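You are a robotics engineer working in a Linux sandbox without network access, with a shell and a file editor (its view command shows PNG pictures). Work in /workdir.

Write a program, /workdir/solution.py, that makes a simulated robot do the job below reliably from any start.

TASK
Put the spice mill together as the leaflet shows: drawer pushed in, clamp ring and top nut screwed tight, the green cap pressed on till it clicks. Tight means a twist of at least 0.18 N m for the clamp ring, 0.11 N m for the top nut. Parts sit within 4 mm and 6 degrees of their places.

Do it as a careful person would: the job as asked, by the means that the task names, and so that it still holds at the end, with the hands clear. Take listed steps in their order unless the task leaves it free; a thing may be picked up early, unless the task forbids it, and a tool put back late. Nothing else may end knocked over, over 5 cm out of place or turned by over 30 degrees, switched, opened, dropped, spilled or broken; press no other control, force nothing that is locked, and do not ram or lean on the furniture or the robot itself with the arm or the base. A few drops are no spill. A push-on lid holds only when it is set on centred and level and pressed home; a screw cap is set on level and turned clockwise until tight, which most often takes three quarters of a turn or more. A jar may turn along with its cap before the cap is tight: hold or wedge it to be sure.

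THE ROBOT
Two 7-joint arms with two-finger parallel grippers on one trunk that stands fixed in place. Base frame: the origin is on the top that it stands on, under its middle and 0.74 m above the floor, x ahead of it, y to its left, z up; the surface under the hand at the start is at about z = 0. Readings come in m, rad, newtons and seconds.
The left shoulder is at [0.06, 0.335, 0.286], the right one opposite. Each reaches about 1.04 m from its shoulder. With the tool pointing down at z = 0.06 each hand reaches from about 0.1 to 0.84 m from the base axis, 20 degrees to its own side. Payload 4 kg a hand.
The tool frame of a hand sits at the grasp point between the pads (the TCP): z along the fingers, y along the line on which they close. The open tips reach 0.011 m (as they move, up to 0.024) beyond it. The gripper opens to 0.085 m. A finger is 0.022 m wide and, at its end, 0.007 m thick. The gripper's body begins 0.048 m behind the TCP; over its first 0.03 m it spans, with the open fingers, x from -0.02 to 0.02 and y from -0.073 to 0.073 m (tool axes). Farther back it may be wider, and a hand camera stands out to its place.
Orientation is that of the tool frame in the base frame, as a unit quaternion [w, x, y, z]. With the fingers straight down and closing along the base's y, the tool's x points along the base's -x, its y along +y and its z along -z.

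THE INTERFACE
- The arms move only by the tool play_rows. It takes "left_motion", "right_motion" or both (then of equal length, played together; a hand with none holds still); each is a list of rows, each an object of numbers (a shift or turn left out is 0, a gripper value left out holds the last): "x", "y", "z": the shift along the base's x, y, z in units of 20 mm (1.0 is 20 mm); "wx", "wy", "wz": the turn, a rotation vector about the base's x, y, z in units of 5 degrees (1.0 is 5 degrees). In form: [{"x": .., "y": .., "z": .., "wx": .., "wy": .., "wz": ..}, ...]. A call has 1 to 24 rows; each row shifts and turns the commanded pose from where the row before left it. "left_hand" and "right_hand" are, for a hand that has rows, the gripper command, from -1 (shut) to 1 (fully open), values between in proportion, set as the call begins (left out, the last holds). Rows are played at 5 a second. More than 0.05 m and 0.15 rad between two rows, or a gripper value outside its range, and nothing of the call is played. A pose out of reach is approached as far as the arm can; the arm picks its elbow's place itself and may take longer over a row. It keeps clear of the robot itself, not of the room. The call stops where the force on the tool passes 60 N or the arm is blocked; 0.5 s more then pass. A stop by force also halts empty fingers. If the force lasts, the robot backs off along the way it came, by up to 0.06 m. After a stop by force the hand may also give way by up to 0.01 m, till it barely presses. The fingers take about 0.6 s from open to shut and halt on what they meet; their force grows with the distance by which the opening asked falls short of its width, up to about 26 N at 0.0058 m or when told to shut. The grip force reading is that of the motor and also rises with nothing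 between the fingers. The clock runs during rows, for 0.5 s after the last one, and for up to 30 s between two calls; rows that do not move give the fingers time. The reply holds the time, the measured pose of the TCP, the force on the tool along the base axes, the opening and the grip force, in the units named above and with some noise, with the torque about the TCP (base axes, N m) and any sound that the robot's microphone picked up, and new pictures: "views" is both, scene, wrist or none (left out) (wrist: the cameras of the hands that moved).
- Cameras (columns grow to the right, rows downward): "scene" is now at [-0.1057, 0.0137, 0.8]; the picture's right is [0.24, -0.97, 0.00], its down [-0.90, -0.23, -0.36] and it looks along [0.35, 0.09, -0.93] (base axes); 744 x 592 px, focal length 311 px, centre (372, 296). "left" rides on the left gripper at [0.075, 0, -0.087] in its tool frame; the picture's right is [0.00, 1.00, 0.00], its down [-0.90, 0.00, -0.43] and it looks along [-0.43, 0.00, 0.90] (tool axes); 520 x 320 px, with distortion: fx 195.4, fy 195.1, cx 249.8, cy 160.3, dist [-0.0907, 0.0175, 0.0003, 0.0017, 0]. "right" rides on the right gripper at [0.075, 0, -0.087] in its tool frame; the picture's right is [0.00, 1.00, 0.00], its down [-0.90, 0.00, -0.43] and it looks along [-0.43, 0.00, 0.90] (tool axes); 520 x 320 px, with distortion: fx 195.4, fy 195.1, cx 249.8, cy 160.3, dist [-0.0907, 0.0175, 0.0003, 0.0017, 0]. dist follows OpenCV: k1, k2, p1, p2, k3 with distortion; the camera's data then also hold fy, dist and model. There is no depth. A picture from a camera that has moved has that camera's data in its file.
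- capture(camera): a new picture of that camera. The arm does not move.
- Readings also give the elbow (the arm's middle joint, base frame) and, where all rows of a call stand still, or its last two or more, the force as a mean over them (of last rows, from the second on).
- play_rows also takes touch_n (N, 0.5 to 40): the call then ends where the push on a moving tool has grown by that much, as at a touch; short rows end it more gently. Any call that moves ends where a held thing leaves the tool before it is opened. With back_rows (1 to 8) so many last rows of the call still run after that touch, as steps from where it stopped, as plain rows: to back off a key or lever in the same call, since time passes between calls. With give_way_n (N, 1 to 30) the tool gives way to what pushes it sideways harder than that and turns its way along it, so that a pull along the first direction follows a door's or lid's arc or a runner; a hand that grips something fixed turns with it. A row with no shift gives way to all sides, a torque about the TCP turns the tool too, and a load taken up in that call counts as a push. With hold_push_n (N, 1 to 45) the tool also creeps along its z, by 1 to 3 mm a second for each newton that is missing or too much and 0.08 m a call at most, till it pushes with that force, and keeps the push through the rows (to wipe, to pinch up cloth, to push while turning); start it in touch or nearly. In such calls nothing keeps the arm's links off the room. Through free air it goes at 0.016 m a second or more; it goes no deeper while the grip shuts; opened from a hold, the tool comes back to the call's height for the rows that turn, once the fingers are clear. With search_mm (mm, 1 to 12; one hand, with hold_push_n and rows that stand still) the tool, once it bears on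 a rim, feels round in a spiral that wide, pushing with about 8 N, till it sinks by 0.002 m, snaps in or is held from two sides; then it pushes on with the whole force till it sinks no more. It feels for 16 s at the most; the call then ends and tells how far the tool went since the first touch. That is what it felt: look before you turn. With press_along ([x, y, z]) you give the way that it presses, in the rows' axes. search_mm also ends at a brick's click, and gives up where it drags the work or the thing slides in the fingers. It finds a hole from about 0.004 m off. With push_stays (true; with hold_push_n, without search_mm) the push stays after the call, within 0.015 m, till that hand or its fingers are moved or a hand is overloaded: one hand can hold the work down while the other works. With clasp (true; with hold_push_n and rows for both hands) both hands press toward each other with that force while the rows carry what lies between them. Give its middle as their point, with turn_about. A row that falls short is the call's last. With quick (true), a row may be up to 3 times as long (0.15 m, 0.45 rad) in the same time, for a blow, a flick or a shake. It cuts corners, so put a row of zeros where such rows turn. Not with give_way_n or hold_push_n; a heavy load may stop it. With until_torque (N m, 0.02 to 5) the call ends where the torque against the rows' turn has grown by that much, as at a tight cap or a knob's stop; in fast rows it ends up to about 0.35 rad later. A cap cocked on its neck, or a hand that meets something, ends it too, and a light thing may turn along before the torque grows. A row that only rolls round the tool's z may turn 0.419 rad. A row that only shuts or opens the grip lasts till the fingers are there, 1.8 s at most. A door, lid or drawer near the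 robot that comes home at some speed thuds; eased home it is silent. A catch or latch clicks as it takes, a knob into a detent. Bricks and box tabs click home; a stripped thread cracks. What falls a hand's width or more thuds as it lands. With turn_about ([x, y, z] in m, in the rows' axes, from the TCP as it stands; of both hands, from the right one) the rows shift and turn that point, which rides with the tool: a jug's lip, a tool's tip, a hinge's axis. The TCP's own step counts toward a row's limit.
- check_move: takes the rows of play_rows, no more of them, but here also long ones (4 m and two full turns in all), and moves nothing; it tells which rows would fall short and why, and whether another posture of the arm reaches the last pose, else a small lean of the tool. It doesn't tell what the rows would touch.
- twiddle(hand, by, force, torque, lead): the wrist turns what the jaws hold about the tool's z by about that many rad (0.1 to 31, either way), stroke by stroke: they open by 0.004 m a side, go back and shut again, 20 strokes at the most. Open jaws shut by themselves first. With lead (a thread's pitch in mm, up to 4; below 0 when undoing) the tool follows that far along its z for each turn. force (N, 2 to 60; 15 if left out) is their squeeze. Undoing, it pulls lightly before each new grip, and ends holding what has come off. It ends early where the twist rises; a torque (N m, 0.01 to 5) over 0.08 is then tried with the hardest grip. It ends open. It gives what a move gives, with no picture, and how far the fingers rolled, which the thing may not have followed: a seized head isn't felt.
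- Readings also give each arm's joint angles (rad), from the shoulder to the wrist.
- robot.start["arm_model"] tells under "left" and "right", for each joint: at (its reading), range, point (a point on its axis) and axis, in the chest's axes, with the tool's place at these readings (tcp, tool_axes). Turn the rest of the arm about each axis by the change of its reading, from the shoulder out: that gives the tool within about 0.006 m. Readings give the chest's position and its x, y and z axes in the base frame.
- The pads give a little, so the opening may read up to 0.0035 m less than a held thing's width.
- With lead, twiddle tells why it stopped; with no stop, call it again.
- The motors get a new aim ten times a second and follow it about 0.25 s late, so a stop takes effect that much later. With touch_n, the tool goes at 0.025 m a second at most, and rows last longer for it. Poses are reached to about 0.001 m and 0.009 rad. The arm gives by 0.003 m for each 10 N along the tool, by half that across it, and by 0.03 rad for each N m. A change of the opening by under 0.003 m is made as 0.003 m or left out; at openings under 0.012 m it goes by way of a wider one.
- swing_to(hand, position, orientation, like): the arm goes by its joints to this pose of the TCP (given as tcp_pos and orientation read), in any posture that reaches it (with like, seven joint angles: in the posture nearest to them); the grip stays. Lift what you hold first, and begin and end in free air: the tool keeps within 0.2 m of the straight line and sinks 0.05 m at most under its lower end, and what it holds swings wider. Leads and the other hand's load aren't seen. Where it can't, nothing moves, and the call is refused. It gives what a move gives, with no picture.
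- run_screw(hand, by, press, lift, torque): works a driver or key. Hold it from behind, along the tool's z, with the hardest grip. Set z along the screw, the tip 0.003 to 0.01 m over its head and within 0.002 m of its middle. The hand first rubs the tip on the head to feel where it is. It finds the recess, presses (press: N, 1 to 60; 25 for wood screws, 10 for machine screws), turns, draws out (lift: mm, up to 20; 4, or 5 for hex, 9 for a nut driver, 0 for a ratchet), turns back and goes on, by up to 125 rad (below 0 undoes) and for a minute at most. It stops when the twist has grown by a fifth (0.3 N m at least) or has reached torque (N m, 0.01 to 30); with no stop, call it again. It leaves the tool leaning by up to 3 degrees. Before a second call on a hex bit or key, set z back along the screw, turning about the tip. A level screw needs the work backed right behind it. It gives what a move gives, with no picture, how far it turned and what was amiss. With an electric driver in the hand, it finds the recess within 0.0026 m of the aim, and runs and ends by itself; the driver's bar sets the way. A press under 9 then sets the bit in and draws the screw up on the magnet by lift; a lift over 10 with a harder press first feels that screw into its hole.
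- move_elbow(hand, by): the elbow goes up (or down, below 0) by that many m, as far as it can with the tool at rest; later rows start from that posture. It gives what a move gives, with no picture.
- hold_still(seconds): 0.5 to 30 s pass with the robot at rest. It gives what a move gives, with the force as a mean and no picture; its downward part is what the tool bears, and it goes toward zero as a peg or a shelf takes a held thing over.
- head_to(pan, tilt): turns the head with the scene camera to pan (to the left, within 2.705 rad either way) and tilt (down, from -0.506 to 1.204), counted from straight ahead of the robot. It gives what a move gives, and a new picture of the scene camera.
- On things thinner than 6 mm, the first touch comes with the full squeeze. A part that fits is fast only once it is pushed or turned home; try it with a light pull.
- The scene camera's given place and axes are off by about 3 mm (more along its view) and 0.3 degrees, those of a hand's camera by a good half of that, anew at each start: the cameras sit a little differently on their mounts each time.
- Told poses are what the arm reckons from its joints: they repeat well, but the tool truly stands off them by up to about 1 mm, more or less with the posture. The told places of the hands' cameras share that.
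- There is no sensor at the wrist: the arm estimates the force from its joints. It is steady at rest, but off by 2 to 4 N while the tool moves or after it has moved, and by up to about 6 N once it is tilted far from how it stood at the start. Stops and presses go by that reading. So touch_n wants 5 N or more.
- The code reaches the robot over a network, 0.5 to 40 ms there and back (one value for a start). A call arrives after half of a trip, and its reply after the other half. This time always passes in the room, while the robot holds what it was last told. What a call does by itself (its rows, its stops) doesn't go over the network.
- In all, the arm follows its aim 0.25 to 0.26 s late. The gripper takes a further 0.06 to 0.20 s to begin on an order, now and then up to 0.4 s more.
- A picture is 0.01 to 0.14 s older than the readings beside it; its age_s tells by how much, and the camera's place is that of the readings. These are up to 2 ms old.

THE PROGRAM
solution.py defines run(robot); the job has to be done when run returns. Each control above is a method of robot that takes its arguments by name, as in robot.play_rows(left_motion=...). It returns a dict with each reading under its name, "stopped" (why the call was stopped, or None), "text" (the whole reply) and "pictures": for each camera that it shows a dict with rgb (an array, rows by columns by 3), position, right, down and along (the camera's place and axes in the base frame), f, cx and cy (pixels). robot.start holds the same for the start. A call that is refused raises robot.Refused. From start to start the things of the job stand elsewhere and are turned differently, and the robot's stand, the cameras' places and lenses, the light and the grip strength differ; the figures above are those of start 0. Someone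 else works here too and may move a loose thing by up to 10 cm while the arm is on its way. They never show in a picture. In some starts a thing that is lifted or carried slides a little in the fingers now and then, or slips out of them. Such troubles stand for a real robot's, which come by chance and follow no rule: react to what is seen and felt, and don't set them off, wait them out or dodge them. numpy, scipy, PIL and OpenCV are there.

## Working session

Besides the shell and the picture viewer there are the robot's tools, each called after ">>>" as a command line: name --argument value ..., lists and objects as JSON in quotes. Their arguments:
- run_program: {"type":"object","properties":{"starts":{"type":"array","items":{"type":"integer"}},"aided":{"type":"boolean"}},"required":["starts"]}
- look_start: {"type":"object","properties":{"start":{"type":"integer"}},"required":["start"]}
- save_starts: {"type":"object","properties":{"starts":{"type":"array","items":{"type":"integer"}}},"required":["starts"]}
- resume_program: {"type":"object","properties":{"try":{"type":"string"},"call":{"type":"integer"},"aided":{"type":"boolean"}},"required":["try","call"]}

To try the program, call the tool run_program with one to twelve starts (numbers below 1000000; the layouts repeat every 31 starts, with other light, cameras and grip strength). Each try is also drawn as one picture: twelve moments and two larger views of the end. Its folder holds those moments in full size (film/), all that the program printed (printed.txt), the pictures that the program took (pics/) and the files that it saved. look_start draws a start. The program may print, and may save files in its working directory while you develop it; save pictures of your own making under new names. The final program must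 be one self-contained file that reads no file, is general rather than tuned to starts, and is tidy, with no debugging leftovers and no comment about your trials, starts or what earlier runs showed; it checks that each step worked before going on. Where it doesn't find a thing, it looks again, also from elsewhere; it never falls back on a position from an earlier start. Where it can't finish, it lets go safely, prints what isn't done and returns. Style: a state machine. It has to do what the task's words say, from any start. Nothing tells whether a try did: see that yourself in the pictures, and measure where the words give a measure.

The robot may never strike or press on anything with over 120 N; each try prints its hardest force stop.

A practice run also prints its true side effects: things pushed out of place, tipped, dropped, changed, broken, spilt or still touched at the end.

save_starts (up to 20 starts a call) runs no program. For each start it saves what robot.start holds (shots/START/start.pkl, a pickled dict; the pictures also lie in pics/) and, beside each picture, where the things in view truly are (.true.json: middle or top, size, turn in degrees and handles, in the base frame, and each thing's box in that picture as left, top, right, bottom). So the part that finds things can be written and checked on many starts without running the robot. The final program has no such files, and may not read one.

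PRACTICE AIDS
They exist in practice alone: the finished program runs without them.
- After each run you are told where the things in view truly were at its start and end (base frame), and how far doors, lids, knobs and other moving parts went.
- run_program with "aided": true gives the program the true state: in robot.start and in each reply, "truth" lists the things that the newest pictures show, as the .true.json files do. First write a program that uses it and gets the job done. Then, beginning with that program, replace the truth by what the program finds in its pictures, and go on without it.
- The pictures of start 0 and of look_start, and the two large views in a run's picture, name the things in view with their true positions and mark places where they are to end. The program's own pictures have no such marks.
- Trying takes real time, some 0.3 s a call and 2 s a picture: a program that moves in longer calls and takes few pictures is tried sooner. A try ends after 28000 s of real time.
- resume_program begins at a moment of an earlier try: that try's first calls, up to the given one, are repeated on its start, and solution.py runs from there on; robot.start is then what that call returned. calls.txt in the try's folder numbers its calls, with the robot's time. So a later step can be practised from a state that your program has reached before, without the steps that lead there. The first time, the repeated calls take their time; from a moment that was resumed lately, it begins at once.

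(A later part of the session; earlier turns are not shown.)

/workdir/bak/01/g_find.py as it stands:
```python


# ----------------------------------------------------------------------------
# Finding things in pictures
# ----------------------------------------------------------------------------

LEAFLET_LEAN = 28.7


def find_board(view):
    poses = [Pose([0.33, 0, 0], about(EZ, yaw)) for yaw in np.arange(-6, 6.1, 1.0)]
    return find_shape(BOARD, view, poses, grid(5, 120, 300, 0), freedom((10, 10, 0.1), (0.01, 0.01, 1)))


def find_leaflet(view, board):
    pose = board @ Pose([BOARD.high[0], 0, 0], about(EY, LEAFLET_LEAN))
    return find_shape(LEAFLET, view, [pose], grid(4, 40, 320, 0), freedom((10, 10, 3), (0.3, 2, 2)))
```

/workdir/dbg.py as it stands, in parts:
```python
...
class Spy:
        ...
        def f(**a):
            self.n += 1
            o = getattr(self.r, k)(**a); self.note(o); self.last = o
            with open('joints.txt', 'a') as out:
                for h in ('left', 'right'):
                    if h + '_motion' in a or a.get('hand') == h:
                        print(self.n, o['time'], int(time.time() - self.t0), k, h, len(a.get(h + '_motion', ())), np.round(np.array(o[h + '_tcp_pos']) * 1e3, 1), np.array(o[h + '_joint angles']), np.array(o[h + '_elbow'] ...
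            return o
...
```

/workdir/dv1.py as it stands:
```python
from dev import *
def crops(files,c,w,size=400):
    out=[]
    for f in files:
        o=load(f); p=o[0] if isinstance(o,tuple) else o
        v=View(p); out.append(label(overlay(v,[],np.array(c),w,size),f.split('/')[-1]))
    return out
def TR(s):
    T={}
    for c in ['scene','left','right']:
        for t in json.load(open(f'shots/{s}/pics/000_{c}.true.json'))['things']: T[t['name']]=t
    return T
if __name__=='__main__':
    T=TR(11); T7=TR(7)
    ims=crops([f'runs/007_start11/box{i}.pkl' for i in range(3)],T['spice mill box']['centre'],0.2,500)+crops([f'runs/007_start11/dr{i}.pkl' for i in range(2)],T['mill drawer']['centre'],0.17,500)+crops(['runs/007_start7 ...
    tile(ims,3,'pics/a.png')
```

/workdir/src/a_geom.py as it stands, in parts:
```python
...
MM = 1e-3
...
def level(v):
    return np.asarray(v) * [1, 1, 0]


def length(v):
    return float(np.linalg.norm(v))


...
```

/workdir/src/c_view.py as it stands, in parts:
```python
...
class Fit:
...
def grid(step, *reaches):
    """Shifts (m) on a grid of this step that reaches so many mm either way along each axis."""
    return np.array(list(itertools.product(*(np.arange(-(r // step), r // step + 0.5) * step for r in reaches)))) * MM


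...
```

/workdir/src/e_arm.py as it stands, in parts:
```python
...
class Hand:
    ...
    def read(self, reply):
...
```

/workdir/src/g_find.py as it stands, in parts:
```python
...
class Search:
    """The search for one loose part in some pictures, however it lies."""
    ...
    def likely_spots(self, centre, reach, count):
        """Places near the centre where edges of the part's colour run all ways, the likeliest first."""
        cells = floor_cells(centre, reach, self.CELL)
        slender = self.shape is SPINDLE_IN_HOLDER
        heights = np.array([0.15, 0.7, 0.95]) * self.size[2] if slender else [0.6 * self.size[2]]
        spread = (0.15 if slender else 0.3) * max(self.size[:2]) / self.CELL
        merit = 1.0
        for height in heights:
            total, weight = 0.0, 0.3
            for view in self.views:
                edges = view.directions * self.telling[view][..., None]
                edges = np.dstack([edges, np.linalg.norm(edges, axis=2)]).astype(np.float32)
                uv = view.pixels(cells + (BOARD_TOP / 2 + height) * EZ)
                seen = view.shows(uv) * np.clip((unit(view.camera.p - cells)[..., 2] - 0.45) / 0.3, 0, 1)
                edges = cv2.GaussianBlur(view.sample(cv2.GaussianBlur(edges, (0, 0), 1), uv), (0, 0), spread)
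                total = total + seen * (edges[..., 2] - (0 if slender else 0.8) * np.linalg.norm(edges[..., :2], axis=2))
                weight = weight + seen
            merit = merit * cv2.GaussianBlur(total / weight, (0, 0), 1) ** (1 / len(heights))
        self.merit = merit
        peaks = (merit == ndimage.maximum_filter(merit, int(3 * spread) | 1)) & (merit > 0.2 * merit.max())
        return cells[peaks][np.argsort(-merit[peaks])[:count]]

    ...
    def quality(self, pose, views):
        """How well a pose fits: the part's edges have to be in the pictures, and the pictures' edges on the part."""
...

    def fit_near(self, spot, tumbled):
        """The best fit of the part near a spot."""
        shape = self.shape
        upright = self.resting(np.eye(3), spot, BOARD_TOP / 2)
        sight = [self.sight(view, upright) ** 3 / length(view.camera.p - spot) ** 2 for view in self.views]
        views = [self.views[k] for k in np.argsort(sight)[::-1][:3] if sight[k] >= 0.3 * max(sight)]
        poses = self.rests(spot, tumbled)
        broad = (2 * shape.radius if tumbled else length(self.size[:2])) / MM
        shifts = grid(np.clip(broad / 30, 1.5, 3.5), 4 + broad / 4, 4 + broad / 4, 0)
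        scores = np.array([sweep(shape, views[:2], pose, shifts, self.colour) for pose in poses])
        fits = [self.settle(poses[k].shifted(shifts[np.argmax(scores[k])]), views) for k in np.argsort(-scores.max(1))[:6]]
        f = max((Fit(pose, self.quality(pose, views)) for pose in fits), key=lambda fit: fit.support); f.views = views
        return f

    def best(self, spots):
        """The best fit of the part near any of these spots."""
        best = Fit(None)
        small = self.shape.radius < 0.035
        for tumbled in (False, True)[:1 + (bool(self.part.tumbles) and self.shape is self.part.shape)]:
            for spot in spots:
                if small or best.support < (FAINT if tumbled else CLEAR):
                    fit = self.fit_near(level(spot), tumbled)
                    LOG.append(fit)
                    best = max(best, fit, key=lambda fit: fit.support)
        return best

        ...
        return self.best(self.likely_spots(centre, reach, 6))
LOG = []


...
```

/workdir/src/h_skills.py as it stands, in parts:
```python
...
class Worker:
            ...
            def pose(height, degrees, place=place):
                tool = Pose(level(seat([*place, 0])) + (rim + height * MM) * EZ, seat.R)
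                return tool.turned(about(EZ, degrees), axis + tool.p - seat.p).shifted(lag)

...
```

```bash
cd /workdir; cat dbg.py dev.py sv.py t.py mk both
```

```text
import pickle, time, os, re
np.set_printoptions(precision=2, suppress=True, linewidth=200)
NAMES = {'box': 'spice mill box', 'drawer': 'mill drawer', 'spindle': 'mill spindle', 'hopper': 'mill hopper', 'lid': 'hopper lid', 'crank': 'mill crank', 'knob': 'crank knob', 'cap': 'knob cap'}
def save(name, obj): pickle.dump(obj, open(name + '.pkl', 'wb'))
def pp(p): return None if p is None else (p.p, p.R)
def up(t): return None if t is None else Pose(*t)
class Spy:
    def __init__(self, robot):
        self.r = robot; self.n = 0; self.t0 = time.time(); self.T = {}; self.Refused = robot.Refused; self.start = dict(robot.start); self.note(robot.start); self.last = robot.start; self.verbose = False
    def note(self, o):
        for t in o.get('truth') or []: self.T[t['name']] = t
    def __getattr__(self, k):
        def f(**a):
            self.n += 1
            o = getattr(self.r, k)(**a); self.note(o); self.last = o
            with open('joints.txt', 'a') as out:
                for h in ('left', 'right'):
                    if h + '_motion' in a or a.get('hand') == h:
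                        print(self.n, o['time'], int(time.time() - self.t0), k, h, len(a.get(h + '_motion', ())), np.round(np.array(o[h + '_tcp_pos']) * 1e3, 1), np.array(o[h + '_joint angles']), np.array(o[h + '_elbow']), np.array(o[h + '_contact_force']), o[h + '_opening'], self.said()[:120], file=out)
            return o
        return f
    def truth(self, name): return self.T.get(NAMES.get(name, name))
    def said(self):
        return ' | '.join(l for l in self.last['text'].splitlines() if not re.match(r'(left|right)_|(left|right) joints allow|chest|head pan|time:|truth', l))[:600]
def mark(w, name, extra=None):
    s = w.rig.robot
    save('mark_' + name, dict(n=s.n, T=s.T, arm_model=s.start['arm_model'], board=pp(w.world.board), extra=extra,
        fixtures={k: pp(v[1]) for k, v in w.world.fixtures.items()},
        parts={k: (pp(p.pose), p.fitted) for k, p in w.world.parts.items()},
        hands={h.name: (pp(h.mount), pp(h.aim), h.load and (h.load.part.name, h.load.part.handles.index(h.load.handle), pp(h.load.hold), h.load.pitch, h.load.opening)) for h in w.rig.hands}))
    print('MARK', name, 'call', s.n, 't', w.rig.reply['time'])
def restore(robot, path, cls):
    d = pickle.load(open(path, 'rb')); s = Spy(robot); s.start['arm_model'] = d['arm_model']; s.n = d['n']; s.T = {**d['T'], **s.T}
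    w = cls(s); w.world.board = up(d['board'])
    for k, v in d['fixtures'].items(): w.world.fixtures[k] = ({'leaflet': LEAFLET, 'holder': HOLDER}.get(k, POST), up(v))
    for k, (p, f) in d['parts'].items(): w.world.parts[k].pose = up(p); w.world.parts[k].fitted = f
    for h in w.rig.hands:
        m, a, l = d['hands'][h.name]; h.mount = up(m); h.aim = up(a); h.sure = False
        if l: p = w.world.parts[l[0]]; h.load = Grasp(p, p.handles[l[1]], h, up(l[2]), l[3], l[4])
    return w, d['extra']
def keep(view, name, w=None):
    save(name, dict(rgb=view.rgb.astype(np.float16), camera=pp(view.camera), tool=pp(view.tool), focal=view.focal, centre=view.centre, dist=view.dist, clear=np.packbits(view.clear),
        T=w and dict(w.rig.robot.T), parts=w and {k: pp(p.pose) for k, p in w.world.parts.items()},
        loads=w and {h.name: (h.load.part.name, pp(h.load.hold)) for h in w.rig.hands if h.load}))
def tell(w, h, tag=''):
    print(tag, 't', w.rig.reply['time'], 'p', np.round(h.pose.p * 1e3, 1), 'err', np.round((h.pose.p - h.aim.p) * 1e3, 1), 'F', h.force, 'M', h.moment, 'op', h.opening, '|', w.rig.robot.said())
def tt(w, *names):
    for n in names:
        t = w.rig.robot.truth(n); print('   T', n, t and (np.round(np.array(t['centre']) * 1e3), t['yaw'], t['tilt'], t['foot_top_z']))
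def from_truth(w):
    s = w.rig.robot; b = s.truth('white work board')['centre']; w.world.board = Pose([b[0], b[1], 0])
    w.world.fixtures['leaflet'] = (LEAFLET, Pose([b[0] + 0.145, b[1] + 0.19, 0], about(EY, 28.7)))
    for p in w.world.parts.values():
        t = s.truth(p.name)
        if t:
            R = about(EZ, t['yaw']); p.pose = Pose(np.array(t['centre']) - R @ p.shape.middle, R)
            if t['tilt'] == 0: p.pose.p[2] = 0.012 if p.pose.p[2] > 0.006 else 0
    w.world.fixtures['holder'] = (HOLDER, w.world.parts['spindle'].pose)
import glob,pickle,json,sys,time,os
from PIL import Image
_src=''.join(open(f).read() for f in sorted(glob.glob('/workdir/src/[a-y]_*.py')))
exec(compile(_src,'all.py','exec'))
np.set_printoptions(precision=2,suppress=True,linewidth=200)
from vis0 import tile,load,loadpic
def q2R(q): return Rotation.from_quat([q[1],q[2],q[3],q[0]]).as_matrix()
def overlay(view,items,c=None,w=None,size=400,gamma=0.7,col=(0,255,0)):
    c=items[0][1](items[0][0].middle) if c is None else c; w=w or items[0][0].radius*2.3
    uv=view.pixels(c); half=w/view.metres_per_pixel(c)/2/max(0.5,unit(c-view.camera.p)@view.camera.z); k=size/2/half
    M=np.array([[k,0,size/2-k*uv[0]],[0,k,size/2-k*uv[1]]])
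    im=cv2.warpAffine(view.rgb,M,(size,size),flags=cv2.INTER_CUBIC); im=np.clip(im,0,255); im=(255*(im/max(60,np.percentile(im,99.5))).clip(0,1)**gamma).astype(np.uint8).copy()
    for sh,pose in items:
        P,T=view.edges(sh,pose,pitch=2)
        for u in view.pixels(pose(P))*k+M[:,2]: cv2.circle(im,(int(u[0]*16),int(u[1]*16)),12,col,-1,cv2.LINE_AA,4)
    return im
def label(im,t): cv2.putText(im,str(t),(3,14),0,0.45,(0,0,0),3); cv2.putText(im,str(t),(3,14),0,0.45,(255,255,0),1); return im
def up(t): return None if t is None else Pose(*t)
def kept(f):
    d=load(f if f.endswith('.pkl') else f+'.pkl'); v=View.__new__(View)
    v.rgb=d['rgb'].astype(np.float32); v.light=v.rgb**GAMMA; v.size=np.array(v.rgb.shape[1::-1]); v.camera=up(d['camera']); v.tool=up(d['tool']); v.focal=d['focal']; v.centre=d['centre']; v.dist=d['dist']
    v.clear=np.unpackbits(d['clear'])[:v.size.prod()].reshape(v.rgb.shape[:2]).astype(bool); v.screens=[]; v.likenesses={}; v.white=np.full(3,200.); v.d=d; v.name=f.split('/')[-1].replace('.pkl','')
    return v
PARTS={p.name:p for p in mill_parts()}
def full(v,items=(),gamma=0.7,k=1.5):
    im=cv2.resize((255*(v.rgb/255).clip(0,1)**gamma).astype(np.uint8),None,fx=k,fy=k,interpolation=cv2.INTER_CUBIC)
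    for sh,pose in items:
        P,T=v.edges(sh,pose,pitch=2.5)
        for u in (v.pixels(pose(P))+.5)*k-.5: cv2.circle(im,(int(u[0]*16),int(u[1]*16)),9,(0,255,0),-1,cv2.LINE_AA,4)
    return label(im,getattr(v,'name',''))
from dv1 import *
NAMES = {'box': 'spice mill box', 'drawer': 'mill drawer', 'spindle': 'mill spindle', 'hopper': 'mill hopper', 'lid': 'hopper lid', 'crank': 'mill crank', 'knob': 'crank knob', 'cap': 'knob cap'}
def survey8(s):
    vs=[];T=TR(s)
    for h in('left','right'):
        for k in range(4):
            p,o=load(f'runs/008_start{s}/sv{k}{h}.pkl'); v=View(p); v.name=f'{s}{h[0]}{k}'; v.hand=h
            tool=Pose(o[h+'_tcp_pos'],told_camera(p).R@MOUNT.R.T); v.tool=tool
            v.mask([tool(b.corners) for b in gripper(.085).solids if b.span[2,1]>-0.065]); vs.append(v)
            for t in o.get('truth') or []: T[t['name']]=t
    p,o=load(f'runs/008_start{s}/scene.pkl'); sc=View(p); sc.name='scene'
    return vs,sc,T
def survey10(s):
    d=glob.glob(f'runs/*_start{s}/T0.pkl')[0][:-7]; vs=[]
    for h in('left','right'):
        for k in range(5): v=kept(f'{d}/sv{k}{h}'); v.hand=h; vs.append(v)
    return vs,kept(d+'/scene'),load(d+'/T0.pkl')
def data(s): return survey8(s) if s<31 else survey10(s)
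def tpose(t,shape):
    R=about(EZ,t['yaw']); return Pose(np.array(t['centre'])-R@shape.middle,R)
class FakeRig:
    def __init__(s):
        st=load('shots/0/start.pkl'); s.left,s.right=s.hands=Hand('left',st),Hand('right',st)
    def other(s,h): return s.right if h is s.left else s.left
def setup(s):
    vs,sc,T=data(s); W=World(FakeRig()); W.board=find_board(sc).pose; W.fixtures['leaflet']=(LEAFLET,find_leaflet(sc,W.board).pose)
    W.board=fit_shape(BOARD,W.board,vs,freedom((10,10,.1),(.01,.01,1)),(8,5,3,2,1.2)).pose
    for h in('left','right'):
        w=board_white([v for v in vs if v.hand==h],W.board)
        for v in vs:
            if v.hand==h: v.white=w
    return vs,T,W
from sv import *
ORDER=['box','hopper','lid','drawer','crank','thrust washer','cap','clamp ring','top nut','burr ring','spindle','lock collar','knob']
BASE=Shape(Lathe([(0,0),(48,0),(48,300),(0,300)]))
for s in map(int,sys.argv[1:]):
    vs,T,W=setup(s); ims=[]; out='%2d '%s; t0=time.time()
    for v in vs: v.mask([pose((sh if sh is LEAFLET else BASE).points) for sh,pose in W.fixtures.values()])
    for n in ORDER:
        if n=='hopper': W.fixtures['clutter']=(find_clutter(W,vs),Pose()); cl=[full(vs[k],[W.fixtures['clutter']],k=.7) for k in (0,-1)]; tile(cl,2,f'pics/c{s}.png')
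        p=W.parts[n]; LOG.clear(); S=Search(W,p,vs); f=S.anywhere(W.board.p,(0.27,0.53)); t=T[NAMES.get(n,n)]
        err=lambda f:length(f.pose(p.shape.middle)-t['centre'])*1e3
        false=max([g.support for g in LOG if err(g)>25]+[0]); true=max([g.support for g in LOG if err(g)<12]+[0])
        dt=f.pose.tilt-t['tilt']; dt=min(f.pose.tilt,180-f.pose.tilt)-min(t['tilt'],180-t['tilt']) if p.reversible else dt
        dy=0 if p.round else wrap(f.pose.yaw-t['yaw'],90 if n=='box' else 360)
        out+=' %s %2d/%-2d'%(n[:4],true*100,false*100)+(' [e%d t%d/%d y%d]'%(err(f),f.pose.tilt,t['tilt'],dy) if err(f)>5 or abs(dt)>4 or abs(dy)>4 else '')
        v=min(vs,key=lambda v:length(v.camera.p-t['centre'])+(not v.shows(v.pixels(t['centre']))))
        ims.append(label(overlay(v,[(S.shape,f.pose)],np.array(t['centre']),size=200),n))
        if false>0.7*true:
            g=max([g for g in LOG if err(g)>25],key=lambda g:g.support); c=g.pose(S.shape.middle)
            for i,v in enumerate(g.views[:2]): Image.fromarray(label(overlay(v,[(S.shape,g.pose)],c,size=170),'%d %s %d/%d'%(s,n[:4],false*100,true*100))).save(f'pics/fp_{s}_{n[:4]}{i}.png')
        if n=='box':
            P=min((f.pose@Pose(R=about(EZ,90*q)) for q in range(4)),key=lambda P:abs(wrap(P.yaw-t['yaw']))); sg=list(zip(*[plate_signs(v,P) for v in vs]))
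            print('   plate',[[int(x*100) for x in q if x is not None] for q in sg])
        p.pose=f.pose
        for v in vs: v.mask([f.pose(S.shape.points)])
    print(out,' %ds'%(time.time()-t0),flush=True); tile(ims,7,f'pics/d{s}.png')
#!/bin/sh
cd /workdir; cat src/[a-y]_*.py dbg.py exlib.py ${1:-ex.py} > solution.py; python3 -c "import ast;ast.parse(open('solution.py').read())"
#!/bin/sh
export OMP_NUM_THREADS=1 OPENBLAS_NUM_THREADS=1
python3 $1 $2 > /tmp/o1 2>&1 & python3 $1 $3 > /tmp/o2 2>&1; wait; cat /tmp/o1 /tmp/o2
```

```bash
cd /workdir; cp -r src bak/03; python3 - <<'E'
import re
s=open('src/g_find.py').read()
s=s.replace("""        self.merit = merit\n""","")
s=s.replace("""        f = max((Fit(pose, self.quality(pose, views)) for pose in fits), key=lambda fit: fit.support); f.views = views
        return f
""","""        best = max((Fit(pose, self.quality(pose, views)) for pose in fits), key=lambda fit: fit.support)
        middle = level(best.pose(shape.middle))
        if again and length(middle - spot) > 0.12 * broad * MM:
            return max(best, self.fit_near(middle, tumbled, again - 1), key=lambda fit: fit.support)
        return best
""")
s=s.replace("def fit_near(self, spot, tumbled):","def fit_near(self, spot, tumbled, again=2):")
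s=s.replace("""        shifts = grid(np.clip(broad / 30, 1.5, 3.5), 4 + broad / 4, 4 + broad / 4, 0)""","""        reach = max(4 + broad / 4, 0.4 * broad - 8)
        shifts = grid(np.clip(broad / 30, 1.5, 3.5), reach, reach, 0)""")
s=s.replace("                    LOG.append(fit)\n","").replace("LOG = []\n","")
open('src/g_find.py','w').write(s)
s=open('t.py').read()
s=s.replace("for s in map(int","LOG=[]\n_fn=Search.fit_near\ndef fn(self,*a):\n    f=_fn(self,*a); LOG.append(f); return f\nSearch.fit_near=fn\nfor s in map(int")
s=re.sub(r"        if false>0.7\*true:\n.*\n.*\n","",s)
s=re.sub(r"        if n=='box':\n.*\n.*\n","",s)
open('t.py','w').write(s)
E
time ./both t.py "0 1 2 5 7 13 31" "33 35 36 40 43 44 45"
```

```text
 0  box 21/4  hopp 36/0  lid 36/0  draw 34/0  cran 45/0  thru 62/0  cap 38/0  clam 40/12 top  58/13 burr 52/21 spin 27/0  lock 64/17 knob 39/19  61s
 1  box 33/0  hopp 59/7  lid 49/0  draw 29/0  cran 43/0  thru 38/0  cap 60/0  clam 33/10 top  20/9  burr 44/12 spin 20/6  lock 42/20 knob 44/13  27s
 2  box 30/0  hopp 35/0  lid 47/0  draw 35/0  cran 55/0  thru 37/0  cap 38/1  clam 33/11 top  18/15 [e6 t0/90 y0] burr 47/20 spin 29/0  lock 45/15 knob 30/14  30s
 5  box 21/6  hopp 36/0  lid 43/0  draw 29/0  cran 54/0  thru 56/0  cap 52/0  clam 44/11 top  22/15 [e6 t0/33 y0] burr 46/22 spin 27/9  lock 42/13 knob 27/13  54s
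 7  box 29/0  hopp 58/0  lid 47/0  draw 38/0  cran 38/0  thru 52/0  cap 58/0  clam 50/8  top  56/10 burr 51/21 spin 26/10 lock 48/19 knob 48/13  42s
13  box 35/0  hopp 34/0  lid 43/0  draw 33/0  cran 51/0  thru 54/0  cap 39/0  [e3 t0/134 y0] clam 42/13 top  45/12 burr 25/15 [e5 t38/29 y0] spin 25/0  lock 63/15 knob 43/19  43s
31  box 26/0  hopp 30/0  lid 32/0  draw 30/0  cran 46/0  thru 57/0  cap 36/0  clam 44/10 top  50/18 burr 29/26 spin 27/0  lock 56/23 knob 48/14  41s
33  box 26/0  hopp 31/0  lid 45/0  draw 33/0  cran 57/0  thru 49/0  cap 44/0  clam 39/19 top  22/13 [e6 t0/90 y0] burr 35/19 spin 23/0  lock 40/15 knob 34/18  31s
35  box 26/0  hopp 54/0  lid 43/0  draw 20/9  cran 49/0  thru 40/0  cap 44/0  clam 21/8  top  42/12 burr 30/25 spin 21/6  lock 35/17 knob 49/11  124s
36  box 32/0  hopp 36/0  lid 44/0  draw 35/0  cran 50/0  thru 57/0  cap 51/0  clam 51/18 top  26/11 [e6 t0/33 y0] burr 48/12 spin 32/0  lock 40/17 knob 30/14  35s
40  box 24/0  hopp 55/0  lid 44/0  draw 32/0  cran 49/0  thru 52/0  cap 62/0  clam 37/11 top  60/16 burr 30/12 spin 27/0  lock 39/15 knob 50/15  39s
43  box 28/0  hopp 50/0  lid 44/0  draw 31/0  cran 48/0  thru 49/0  cap 33/0  [e2 t0/90 y0] clam 32/18 top  24/15 [e3 t23/33 y0] burr 26/13 spin 23/0  lock 41/16 knob 42/23  46s
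44  box 24/0  hopp 42/7  [e5 t14/14 y0] lid 43/0  draw 38/0  cran 51/0  thru 61/0  cap 43/0  [e3 t0/134 y0] clam 54/16 top  48/12 burr 25/14 [e6 t38/29 y0] spin 35/0  lock 62/20 knob 44/19  45s
45  box 36/0  hopp 54/0  lid 41/0  draw 40/0  cran 48/0  [e5 t5/0 y0] thru 62/0  cap 44/0  clam 40/15 top  55/14 burr 36/11 spin 33/0  lock 62/15 knob 38/14  47s
real	6m22.055s
user	11m12.981s
sys	0m7.244s
```

```bash
cd /workdir; ls runs | tr '\n' ' '; for r in 019 020 021 022 023; do echo "== $r"; grep -v "^   peck" runs/${r}_start10/printed.txt | cut -c1-230 | head -42; done | head -120
```

```text
002_start1 003_start0 004_start0 005_start0 006_start11 006_start13 007_start0 007_start11 007_start7 008_start0 008_start1 008_start13 008_start2 008_start5 008_start7 009_start10 009_start5 010_start10 011_start10 012_start10 013_start10 014_start10 015_start10 016_start10 017_start10 018_start10 019_start10 020_start10 021_start10 022_start10 023_start10 024_start10 025_start10 026_start10 027_start10 028_start31 028_start33 028_start35 028_start36 028_start40 028_start43 028_start44 028_start45 == 019
clamp ring right seen [-1.14  0.79 -0.01] 0.61 open 0.068 pitch 0
taken t 160.7 p [164.  184.   57.7] err [0.1 0.2 0.3] F [ 0.  -1.3 -1.8] M [ 0.34 -0.03  0.07] op 0.054 | 
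MARK clamp_over call 81 t 163.6
clamp ring_over box [-0.31 -0.22  0.01] -0.12 0.68 253
clamp ring_over hold [-0.38  0.   14.  ] tight [-0.58  0.02 -0.  ] 0.49
clamp ring in [ 0.34 -0.45 -6.62] F [-1.6 -1.   0.4]
   T clamp ring (array([312.,  10., 102.]), -122.0, 0, [0.094, 0.11])
   T box (array([312.,  10.,  53.]), -90.0, 0, [0.012, 0.094])
MARK clamp_on call 86 t 168.3
stroke 0 t 176.8 roll -28 z 115.9 M 0.1 0.14 F [1.7 0.5 0.4] [ 0.1 -0.6 -0.2] stopped in row 5 (right hand): the torque grew by the amount asked; the commanded pose is now the measured one
   T clamp ring (array([312.,  10., 101.]), 138.0, 0, [0.093, 0.109])
   T box (array([312.,  10.,  53.]), -90.0, 0, [0.012, 0.094])
MARK clamp_down call 92 t 177.5
tw t 186.4 p [312.1  10.5 115. ] err [0. 0. 0.] F [-1.3 -0.9 -0.6] M [ 0.24 -0.2   0.02] op 0.0665 | fingers rolled: 3.002 | strokes: 2
   T clamp ring (array([312.,  10., 101.]), -34.0, 0, [0.093, 0.109])
   T box (array([312.,  10.,  53.]), -90.0, 0, [0.012, 0.094])
tw t 204.2 p [312.1  10.6 114.7] err [0. 0. 0.] F [ 0.1 -1.7  0.9] M [ 0.36 -0.02  0.16] op 0.0672 | fingers rolled: 3.002 | strokes: 2
   T clamp ring (array([312.,  10., 100.]), 154.0, 0, [0.092, 0.108])
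   T box (array([312.,  10.,  53.]), -91.0, 0, [0.012, 0.094])
   T clamp ring (array([312.,  10., 100.]), 154.0, 0, [0.092, 0.108])
   T box (array([312.,  10.,  53.]), -91.0, 0, [0.012, 0.094])
MARK clamp_done call 99 t 207.8
spindle left seen [-1.4  -1.31 -0.01] 0.61 open 0.025 pitch 0
taken t 224.2 p [388.2 219.8 151.9] err [-0.4  1.1  0.3] F [0.6 1.3 0.2] M [-0.21 -0.01 -0.21] op 0.0108 | 
MARK spindle_over call 108 t 226.4
spindle_over box [-0.56 -0.07 -0.04] 0.23 0.67 186
spindle_over hold [ 0.1  0.  38.8] tight [0.05 0.13 0.  ] 0.44
spindle in [-0.7  -0.33  0.24] F [ 1.8 -2.3  1.8]
   T spindle (array([312.,  10., 132.]), -135.0, 0, [0.066, 0.197])
   T box (array([312.,  10.,  53.]), -91.0, 0, [0.012, 0.094])
   T spindle (array([312.,  10., 132.]), -135.0, 0, [0.066, 0.197])
   T box (array([312.,  10.,  53.]), -91.0, 0, [0.012, 0.094])
MARK spindle_done call 117 t 239.5
hopper right seen [-0.22  0.41 -0.03] 0.58 open 0.0168 pitch 0
taken t 256.5 p [ 418.5 -190.5  109.8] err [0.4 0.8 0.4] F [-1.4 -0.9 -3.4] M [ 0.21 -0.17 -0.02] op 0.004 | 
MARK hopper_over call 125 t 261.2
hopper_over box [-0.03  1.69 -0.03] 0.2 0.73 197
hopper_over hold [ -0.11 -45.59  39.31] tight [-0.43  0.07  0.01] 0.32
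Traceback (most recent call last):
== 020
o box [ 0.41  1.16 -0.03] 0.08 0.74 196
   T hopper (array([315.,   6., 254.]), 31.0, 3, [0.227, 0.28])
   T spindle (array([312.,  10., 132.]), -143.0, 0, [0.066, 0.197])
   T clamp ring (array([312.,  10., 100.]), 154.0, 0, [0.092, 0.108])
[-1.15  2.01  3.19] [-3.04 -0.18  0.01] 0.7330376295458703
[ 0.34 -0.02  0.16] 3.2308091515398667 0.0 [ 3.06 -0.74  1.53  1.6   0.75  1.57 -0.77]
0.072 t 269.3 p [346.  -24.8 260.8] err [ 2.  -2.9 29.5] F [-0.9 -0.5  1.2] M [ 0.3  -0.29  0.16] op 0.0043 | 
[ 3.06 -0.74  1.6   1.68  0.76  1.46 -0.77] None [ 0.    0.01 -1.  ]
0.036 t 275.8 p [348.6 -25.5 227.2] err [ 4.6 -3.6 31.9] F [-0.5 -0.3 -0.6] M [ 0.09 -0.36  0.04] op 0.0043 | 
[ 3.06 -0.82  1.59  1.75  0.84  1.41 -0.84] None [ 0.01  0.02 -1.  ]
0.02 t 278.5 p [347.9 -26.8 211.4] err [ 3.9 -4.9 32.1] F [-0.2 -0.7 -0.6] M [ 0.27 -0.11  0.1 ] op 0.0043 | 
[ 3.06 -0.84  1.62  1.79  0.86  1.37 -0.86] None [ 0.01  0.02 -1.  ]
   T hopper (array([317.,   4., 169.]), 31.0, 3, [0.143, 0.196])
== 021
[ 1.55  0.55  0.91  1.83 -0.5   1.01 -2.92] [ 0.07 -0.11  0.64] [-0.81  0.13  0.49  1.66 -0.06  1.37  1.31] [0.09 0.37 0.7 ]
hopper right seen [-0.18  0.36 -0.02] 0.59 open 0.0168 pitch 0
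taken t 226.5 p [ 418.5 -190.7  110.3] err [0.3 0.6 0.9] F [-0.8 -1.8 -1.4] M [ 0.29 -0.07  0.13] op 0.004 | 
Traceback (most recent call last):
  File "solution.py", line 1335, in run
    w.travel(h, g.tool(spun(w, g, W.seat(b))).shifted(0.135 * EZ))
    ~~~~~~~~^^^^^^^^^^^^^^^^^^^^^^^^^^^^^^^^^^^^^^^^^^^^^^^^^^^^^^
  File "solution.py", line 1011, in travel
    raise Mishap('the %s hand fell short of its goal' % hand.name)
<run_path>.Mishap: the right hand fell short of its goal
== 022
parked 6.2 j [-1.78  0.18 -0.65  1.62  0.11  1.37  1.12] plain [-1.23  0.13  0.    1.65  0.    1.37  1.23] err [ 0.47  1.11 -0.4 ] Mz -0.11 
swing 13.9 j [ 0.92  0.3  -0.    1.68  0.    1.15  0.01] plain [ 0.93  0.31  0.    1.67  0.    1.16 -0.  ] err [-0.1  0.2  0. ] Mz 0.18 
roll 8 -130 17.9 j [ 0.59  0.34 -0.45  1.67  0.16  1.16  2.13] plain [0.93 0.31 0.   1.68 0.   1.15 2.27] err [ 0.1  0.5 -0.2] Mz 0.05 
roll 8 130 25.6 j [ 1.22  0.31  0.4   1.69 -0.13  1.16 -2.12] plain [ 0.93  0.32  0.    1.67  0.    1.16 -2.27] err [0.1 0.2 0.1] Mz 0.14 
roll 8 -130 33.2 j [ 0.57  0.35 -0.47  1.67  0.17  1.16  2.12] plain [0.93 0.32 0.   1.67 0.   1.15 2.27] err [ 0.3  0.4 -0.5] Mz -0.02 
roll 8 0 37.2 j [ 0.91  0.31 -0.01  1.68  0.    1.15  0.01] plain [ 0.93  0.32  0.    1.67  0.    1.16 -0.  ] err [ 0.3 -0.1  0. ] Mz 0.12 
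roll 23 -130 39.5 j [ 0.12  0.96 -1.72  1.65  0.95  1.64  1.36] plain [0.93 0.32 0.   1.67 0.   1.16 2.27] err [0.5 0.3 0. ] Mz -0.06 
roll 23 130 43.3 j [ 1.81  0.88  1.75  1.72 -0.86  1.61 -1.36] plain [ 0.93  0.31  0.    1.67  0.    1.15 -2.28] err [-0.4  0.5  0.2] Mz 0.08 
roll 23 -130 47.3 j [ 0.12  0.96 -1.72  1.66  0.95  1.64  1.35] plain [0.93 0.32 0.   1.67 0.   1.16 2.27] err [ 0.4 -0.  -0.6] Mz 0.07 
roll 23 0 49.4 j [ 0.92  0.3   0.    1.68 -0.    1.15  0.01] plain [ 0.93  0.31  0.    1.67  0.    1.16 -0.01] err [ 0.  -0.3  0.4] Mz 0.11 
swing 50.2 j [ 0.92  0.3  -0.    1.68  0.    1.15  0.01] plain [0.93 0.31 0.   1.67 0.   1.16 0.  ] err [ 0.2 -0.5  0.1] Mz 0.07 
  tq 0.08 6 -66 -1.121
  tq 0.08 12 100 -0.45
  tq 0.15 6 77 -0.766
  tq 0.15 12 100 -0.827
  tq 0.25 6 100 -0.876
  tq 0.25 12 100 -0.908
travel 97.8 j [ 0.01  0.41 -0.82  1.68  0.32  1.19 -2.04] plain [ 0.6   0.3   0.    1.69  0.    1.15 -1.74] err [0. 0. 0.] Mz 0.05 
travel 105.0 j [ 0.76  1.11 -1.49  1.26  1.1   1.64  1.05] plain [1.32 0.66 0.   1.27 0.   1.21 1.75] err [-1.1 -0.2 -1.6] Mz 0.01 
travel 112.1 j [-1.32  0.62 -1.52  2.05  0.69  1.16 -0.79] plain [-0.28  0.15  0.    2.09  0.    0.9   0.  ] err [-1.2 -1.  -1.7] Mz -0.02 
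travel 114.9 j [ 0.31  0.3  -1.16  2.1   0.34  0.96 -2.14] plain [ 1.28  0.13  0.    2.11  0.    0.9  -1.75] err [-1.7 -0.6 -1.5] Mz 0.04 
travel 117.7 j [ 0.1   0.74 -1.46  1.67  0.75  1.42 -0.72] plain [ 0.93  0.31  0.    1.68  0.    1.15 -0.  ] err [-1.3 -1.4 -1.9] Mz 0.08 
swing 122.2 j [ 0.6   0.3   0.01  1.7   0.    1.15 -1.73] plain [ 0.61  0.3   0.    1.69  0.    1.15 -1.75] err [-0.3 -0.2 -0.4] Mz 0.08 
swing 133.0 j [ 1.3   0.65 -0.02  1.28  0.02  1.21  1.74] plain [1.32 0.66 0.   1.26 0.   1.22 1.74] err [-0.1  0.1  0.2] Mz 0.17 
swing 138.7 j [ 0.92  0.3   0.01  1.69 -0.    1.15  0.02] plain [0.93 0.31 0.   1.67 0.   1.15 0.  ] err [-0.5  0.2  0. ] Mz -0.01 
tw 141.4 j [ 0.93  0.3   0.01  1.69 -0.    1.15  0.01] plain [ 0.93  0.31  0.    1.67  0.    1.15 -0.  ] err [0. 0. 0.] Mz -0.04 fingers rolled: 0.0 | strokes: 0 | stopped: the jaws are shut, and hold nothing
parked 146.5 j [-0.31  0.21  1.13  1.66 -0.19  1.4   1.47] plain [-1.22  0.13  0.    1.65  0.    1.37  1.22] err [0. 0. 0.] Mz -0.01 
swing 154.1 j [ 0.92  0.31 -0.01  1.68  0.    1.16 -0.  ] plain [ 0.92  0.32  0.    1.66  0.    1.16 -0.  ] err [ 0.1  0.1 -0.2] Mz 0.12 
roll 8 -130 158.0 j [ 1.24  0.31  0.43  1.7  -0.14  1.16 -2.13] plain [ 0.92  0.32  0.    1.67  0.    1.16 -2.27] err [0.3 0.  0.2] Mz -0.22 
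roll 8 130 165.7 j [ 0.57  0.35 -0.47  1.67  0.17  1.17  2.1 ] plain [0.93 0.32 0.   1.67 0.   1.16 2.27] err [ 0.5  0.2 -0.2] Mz -0.13 
roll 8 -130 173.4 j [ 1.22  0.31  0.41  1.7  -0.13  1.16 -2.13] plain [ 0.92  0.32  0.    1.67  0.    1.15 -2.27] err [ 0.4  0.  -0.1] Mz -0.13 
roll 8 0 177.3 j [ 0.91  0.31 -0.02  1.68  0.01  1.15 -0.01] plain [ 0.92  0.32  0.    1.66  0.    1.16 -0.  ] err [ 0.2 -0.2  0. ] Mz -0.29 
roll 23 -130 179.7 j [ 1.81  0.87  1.74  1.72 -0.85  1.61 -1.36] plain [ 0.92  0.32  0.    1.67  0.    1.16 -2.27] err [-0.1  0.   0.2] Mz -0.05 
roll 23 130 183.6 j [ 0.13  0.97 -1.72  1.66  0.95  1.65  1.34] plain [0.92 0.32 0.   1.66 0.   1.16 2.27] err [0.4 0.4 0. ] Mz 0.01 
roll 23 -130 187.4 j [ 1.81  0.87  1.75  1.71 -0.85  1.61 -1.37] plain [ 0.93  0.32  0.    1.67  0.    1.15 -2.27] err [-0.2 -0.6  0.6] Mz -0.01 
roll 23 0 189.6 j [ 0.92  0.3   0.    1.68 -0.    1.15  0.01] plain [0.92 0.32 0.   1.67 0.   1.16 0.  ] err [0.5 0.2 0.3] Mz 0.08 
swing 190.4 j [ 0.92  0.3   0.01  1.68 -0.    1.15  0.01] plain [ 0.92  0.32  0.    1.67  0.    1.16 -0.  ] err [ 0.4  0.5 -0.3] Mz 0.11 
  tq 0.08 6 -91 1.248
  tq 0.08 12 -15 0.892
  tq 0.15 6 -60 1.445
  tq 0.15 12 -29 1.468
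  tq 0.25 6 -69 1.651
== 023
tw t 203.5 p [311.9  10.4 113.2] err [0. 0. 0.] F [-0.2 -1.8 -0.2] M [ 0.3  -0.11  0.06] op 0.0684 | fingers rolled: 9.006 | strokes: 4
   T clamp ring (array([312.,  10.,  99.]), 82.0, 0, [0.091, 0.107])
   T box (array([312.,  10.,  53.]), -90.0, 0, [0.012, 0.094])
tw t 249.1 p [311.8  10.9 111.2] err [0. 0. 0.] F [-1.2 -0.1  0.2] M [ 0.07 -0.29  0.16] op 0.0684 | fingers rolled: 9.006 | strokes: 4
```

```bash
cd /workdir; cat ex3.py ex4.py ex5.py ex6.py | cut -c1-260
```

```text
def run(robot):
    b=B(robot); T={}
    for t in robot.start['truth']: T[t['name']]=t
    print(robot.start['truth'][0])
    A={h:Arm(robot.start['arm_model'][h],np.array(robot.start['chest position'])) for h in('left','right')}
    seed=[0,0.3,0,1.8,0,1.0,0]
    def swing(h,p,R):
        q,e=A[h].ik(np.array(p,float),R,seed)
        b.o=robot.swing_to(hand=h,position=[float(x) for x in p],orientation=R2q(R),like=[float(x) for x in np.clip(q,-3.05,3.05)]); b.show(h,'swing')
    def show(h,name,z,tag,yaw=None,pos=None):
        g='right' if h=='left' else 'left'; s=1 if h=='left' else -1
        c=np.array(T[name]['centre']) if pos is None else np.array(pos); R=frame([0,0,-1],[0,s,0]) if yaw is None else Rz(yaw)@R0
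        b.move(h,[c[0],c[1],0.33],R)
        b.move(h,[c[0],c[1],z+0.06],R,grip=min(0.085,T[name]['size'][0]+0.03)); b.snap(h,tag+'0')
        b.move(h,[c[0],c[1],z],R,step=0.01)
        b.play(h,[{}],grip=0); b.show(h,name); b.snap(h,tag+'1')
        b.move(h,[c[0],c[1],0.35],R)
        up=0.03 if tag!='spindle' else 0.05
        b.move(h,[0.4,-0.025*s,0.30+up],frame([0,0,-1],[0,s,0])); b.snap(g,tag+'2')
        b.move(h,[0.4,-0.025*s*(tag!='spindle')+0.06*(tag=='spindle'),0.31],frame([0,-s*.94,-.34],[0,s,0])); b.snap(g,tag+'3')
        b.move(h,[0.4,-0.025*s,0.35],frame([0,0,-1],[0,s,0]))
        b.move(h,[c[0],c[1],0.35],R); b.move(h,[c[0],c[1],z+0.01],R); b.move(h,[c[0],c[1],z+0.0005],R,step=0.005)
        b.play(h,[{}],grip=min(0.085,T[name]['size'][0]+0.03))
        b.move(h,[c[0],c[1],0.35],R)
    swing('right',[0.4,0,0.25],frame([0,1,0],[0,0,1]))
    show('left','burr ring',0.04,'burr')
    show('left','thrust washer',0.037,'washer',yaw=-30)
    show('left','lock collar',0.037,'collar',yaw=-30)
    show('left','mill spindle',0.11,'spindle')
def run(robot):
    t0=time.time()
    b=B(robot); T={}
    for t in robot.start['truth']: T[t['name']]=t
    A={h:Arm(robot.start['arm_model'][h],np.array(robot.start['chest position'])) for h in('left','right')}
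    seed=[0,0.3,0,1.8,0,1.0,0]
    def swing(h,p,R):
        q,e=A[h].ik(np.array(p,float),R,seed)
        b.o=robot.swing_to(hand=h,position=[float(x) for x in p],orientation=R2q(R),like=[float(x) for x in np.clip(q,-3.05,3.05)])
    def show(h,name,z,tag,yaw=None,pos=None,op=None,off=0.015,w=0.0):
        g='right' if h=='left' else 'left'; s=1 if h=='left' else -1
        c=np.array(T[name]['centre']) if pos is None else np.array(pos); R=frame([0,0,-1],[0,-s,0]) if yaw is None else Rz(yaw)@R0
        op=op or min(0.085,T[name]['size'][0]+0.03)
        swing(h,[c[0],c[1],0.33],R)
        b.move(h,[c[0],c[1],z+0.06],R,grip=op); b.snap(h,tag+'0')
        b.move(h,[c[0],c[1],z],R,step=0.02)
        b.play(h,[{}],grip=0); b.show(h,name); b.snap(h,tag+'1')
        b.move(h,[c[0],c[1],0.37],R)
        b.move(h,[0.4,(-0.025+w)*s,0.32+off+w],frame([0,0,-1],[0,-s,0])); b.snap(g,tag+'2')
        b.move(h,[0.4,(-0.025+off+w+0.01)*s,0.325+w/2],frame([0,-s*.94,-.34],[0,-s,0])); b.snap(g,tag+'3')
        b.move(h,[0.4,0.04*s,0.37],frame([0,0,-1],[0,-s,0]))
        b.move(h,[c[0],c[1],0.37],R); b.move(h,[c[0],c[1],z+0.0005],R)
        b.play(h,[{}],grip=op)
        b.move(h,[c[0],c[1],0.35],R)
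    if abs(T['spice mill box']['centre'][1]-0.215)<0.01:
        swing('right',[0.4,0,0.25],frame([0,1,0],[0,0,1]))
        show('left','burr ring',0.041,'burr',yaw=90)
        show('left','clamp ring',0.024,'clamp',yaw=90,w=0.01)
        show('left','mill spindle',0.135,'spindle',yaw=90,off=0.06,w=0.0)
        print(time.time()-t0,b.o['time'])
        h='left'
        swing(h,[0.35,0.3,0.3],Rz(90)@R0); b.show(h)
        for i in range(3): b.play(h,[{}]); b.show(h,'zero')
        for i in range(6): b.play(h,[{'x':0.015}]); b.show(h,'+.3')
        for i in range(6): b.play(h,[{'x':-0.015}]); b.show(h,'-.3')
        for i in range(2):
            b.play(h,[{'y':2}]*2); b.show(h,'+80')
            b.play(h,[{'y':-2}]*2); b.show(h,'-80')
        b.play(h,[{}]*3); b.show(h,'zero')
    else:
        swing('left',[0.4,0,0.25],frame([0,-1,0],[0,0,1]))
        show('right','top nut',0.037,'nut',yaw=-90,off=0.02)
        show('right','crank knob',0.045,'knob',yaw=-90,off=0.02)
        show('right','hopper lid',0.048,'lid',yaw=-90,op=0.05,off=0.025,w=0.02)
        show('right','mill crank',0.037,'crank',yaw=-2,op=0.04,off=0.01,w=0.03,pos=[0.201,-0.12])
    print(time.time()-t0,b.o['time'])
def run(robot):
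    t0=time.time()
    b=B(robot); T={}
    for t in robot.start['truth']: T[t['name']]=t
    A={h:Arm(robot.start['arm_model'][h],np.array(robot.start['chest position'])) for h in('left','right')}
    seed=[0,0.3,0,1.8,0,1.0,0]
    def swing(h,p,R):
        q,e=A[h].ik(np.array(p,float),R,seed)
        print(h,np.round(q,2),round(e,4))
        b.o=robot.swing_to(hand=h,position=[float(x) for x in p],orientation=R2q(R),like=[float(x) for x in np.clip(q,-3.05,3.05)])
    def look(h,c,az,pitch,el,dist,tag,up=0.3,below=True):
        a=np.array([np.cos(np.radians(az)),np.sin(np.radians(az)),0]); Z=np.array([0,0,1.])
        z=a*np.cos(np.radians(pitch))-Z*np.sin(np.radians(pitch))
        x=-a*np.sin(np.radians(pitch))-Z*np.cos(np.radians(pitch))
        R=frame(z,x if below else -x)
        cam=np.array(c)-dist*(a*np.cos(np.radians(el))-Z*np.sin(np.radians(el)))
        p=cam-R@CAM
        if up: swing(h,[p[0],p[1],max(up,p[2])],R)
        b.move(h,p,R); b.show(h,tag); b.snap(h,tag)
        if up: b.move(h,[p[0],p[1],max(up,p[2])],R)
    C=lambda n:np.array(T[n]['centre'])
    bx=C('spice mill box')
    if abs(bx[1]-0.215)<0.01:
        swing('right',[0.3,-0.35,0.35],Rz(-90)@R0)
        look('left',bx+[0,0,0.035],-81,80,90,0.11,'box0')
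        look('left',C('mill drawer'),-92,90,90,0.15,'dr0')
        look('left',C('mill drawer'),-92,70,50,0.2,'dr1')
        look('left',C('mill spindle')+[0,0,0.065],-60,75,80,0.09,'sp0')
        swing('left',[0.3,0.45,0.35],Rz(90)@R0)
        look('right',bx+[0,0,0.0],99,60,30,0.2,'box1')
        look('right',bx+[0,0,0.035],99,50,40,0.09,'box2')
        look('right',C('mill crank')+[0,0,-0.01],115,70,80,0.08,'cr0')
        look('right',C('mill crank')+[0,0,-0.01],25,55,40,0.09,'cr1')
    elif abs(bx[1]-0.111)<0.01:
        swing('right',[0.3,-0.35,0.35],Rz(-90)@R0)
        look('left',C('mill spindle')+[0,0,0.05],-60,40,10,0.07,'sp1',up=0.35)
        look('left',C('mill spindle')+[0,0,0.05],-80,45,45,0.06,'sp2',up=0.35)
        look('left',C('mill drawer'),31,70,50,0.2,'dr2')
        swing('left',[0.3,0.45,0.35],Rz(90)@R0)
        look('right',C('mill hopper'),70,55,25,0.17,'ho0')
        look('right',C('mill hopper'),70,85,90,0.13,'ho1')
        look('right',C('hopper lid'),40,55,35,0.12,'lid0')
        look('right',C('hopper lid'),40,75,85,0.08,'lid1')
    else:
        look('right',C('knob cap'),60,55,55,0.06,'cap0')
        look('right',C('knob cap'),60,70,82,0.07,'cap1')
    print(time.time()-t0,b.o['time'])
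def run(robot):
    t0=time.time(); rig=Rig(robot); T=truth(robot.start); L,R=rig.hands
    def tool(h,y,z=0.19,x=0.32): return Pose([x,y,z],frame(-EZ,-h.side*EY))
    park={h:Pose(h.shoulder*[1,1,0]+0.36*heading(h.side*70)+0.33*EZ,frame(-EZ,heading(0))) for h in rig.hands}
    rig.play({h:h.across(h.aim,park[h]) for h in rig.hands}); snap(rig,'scene','scene')
    for h in rig.hands: print(h.joints,h.roll(h.pose),h.elbow)
    yc=T['white work board']['centre'][1]
    ys=yc+np.linspace(0.45,-0.45,8)
    for k in range(4):
        goal={L:Pose([0.32,ys[k],0.19],frame(-EZ,-EY)),R:Pose([0.32,ys[k+4],0.19],frame(-EZ,EY))}
        goal[L]=goal[L].shifted(0.04*EY); goal[R]=goal[R].shifted(-0.04*EY)
        rig.play({h:h.across(h.aim,goal[h]) for h in rig.hands})
        for h in rig.hands:
            snap(rig,h.name,f'sv{k}{h.name}')
            if k in(0,3): print(np.round(h.joints,2),round(h.roll(h.pose)),round(h.strain(h.pose),2),rig.reply['stopped'])
    if T['spice mill box']['tilt']==0 and T['spice mill box']['centre'][0]>0.3:
        rig.play({h:h.across(h.aim,park[h]) for h in rig.hands})
        for h,n in((L,'spice mill box'),(R,'spice mill box')):
            c=np.array(T[n]['centre'])*[1,1,0]
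            for i,(z,r,g) in enumerate([(0.19,-120,.085),(0.19,-40,.085),(0.19,40,.06),(0.19,120,.04),(0.17,120,.02),(0.17,0,0),(0.17,-120,.085)]):
                p=c+z*EZ
                rig.play({h:h.across(h.aim,Pose(p,h.unrolled(p,-EZ)@about(EZ,r)))+[]},{h:g}); snap(rig,h.name,f'cal{i}{h.name}')
            rig.play({h:h.across(h.aim,park[h])})
        print(robot.check_move(left_motion=[{'x':-10,'y':-10,'z':-14}]))
    print(time.time()-t0,rig.reply['time'])
```

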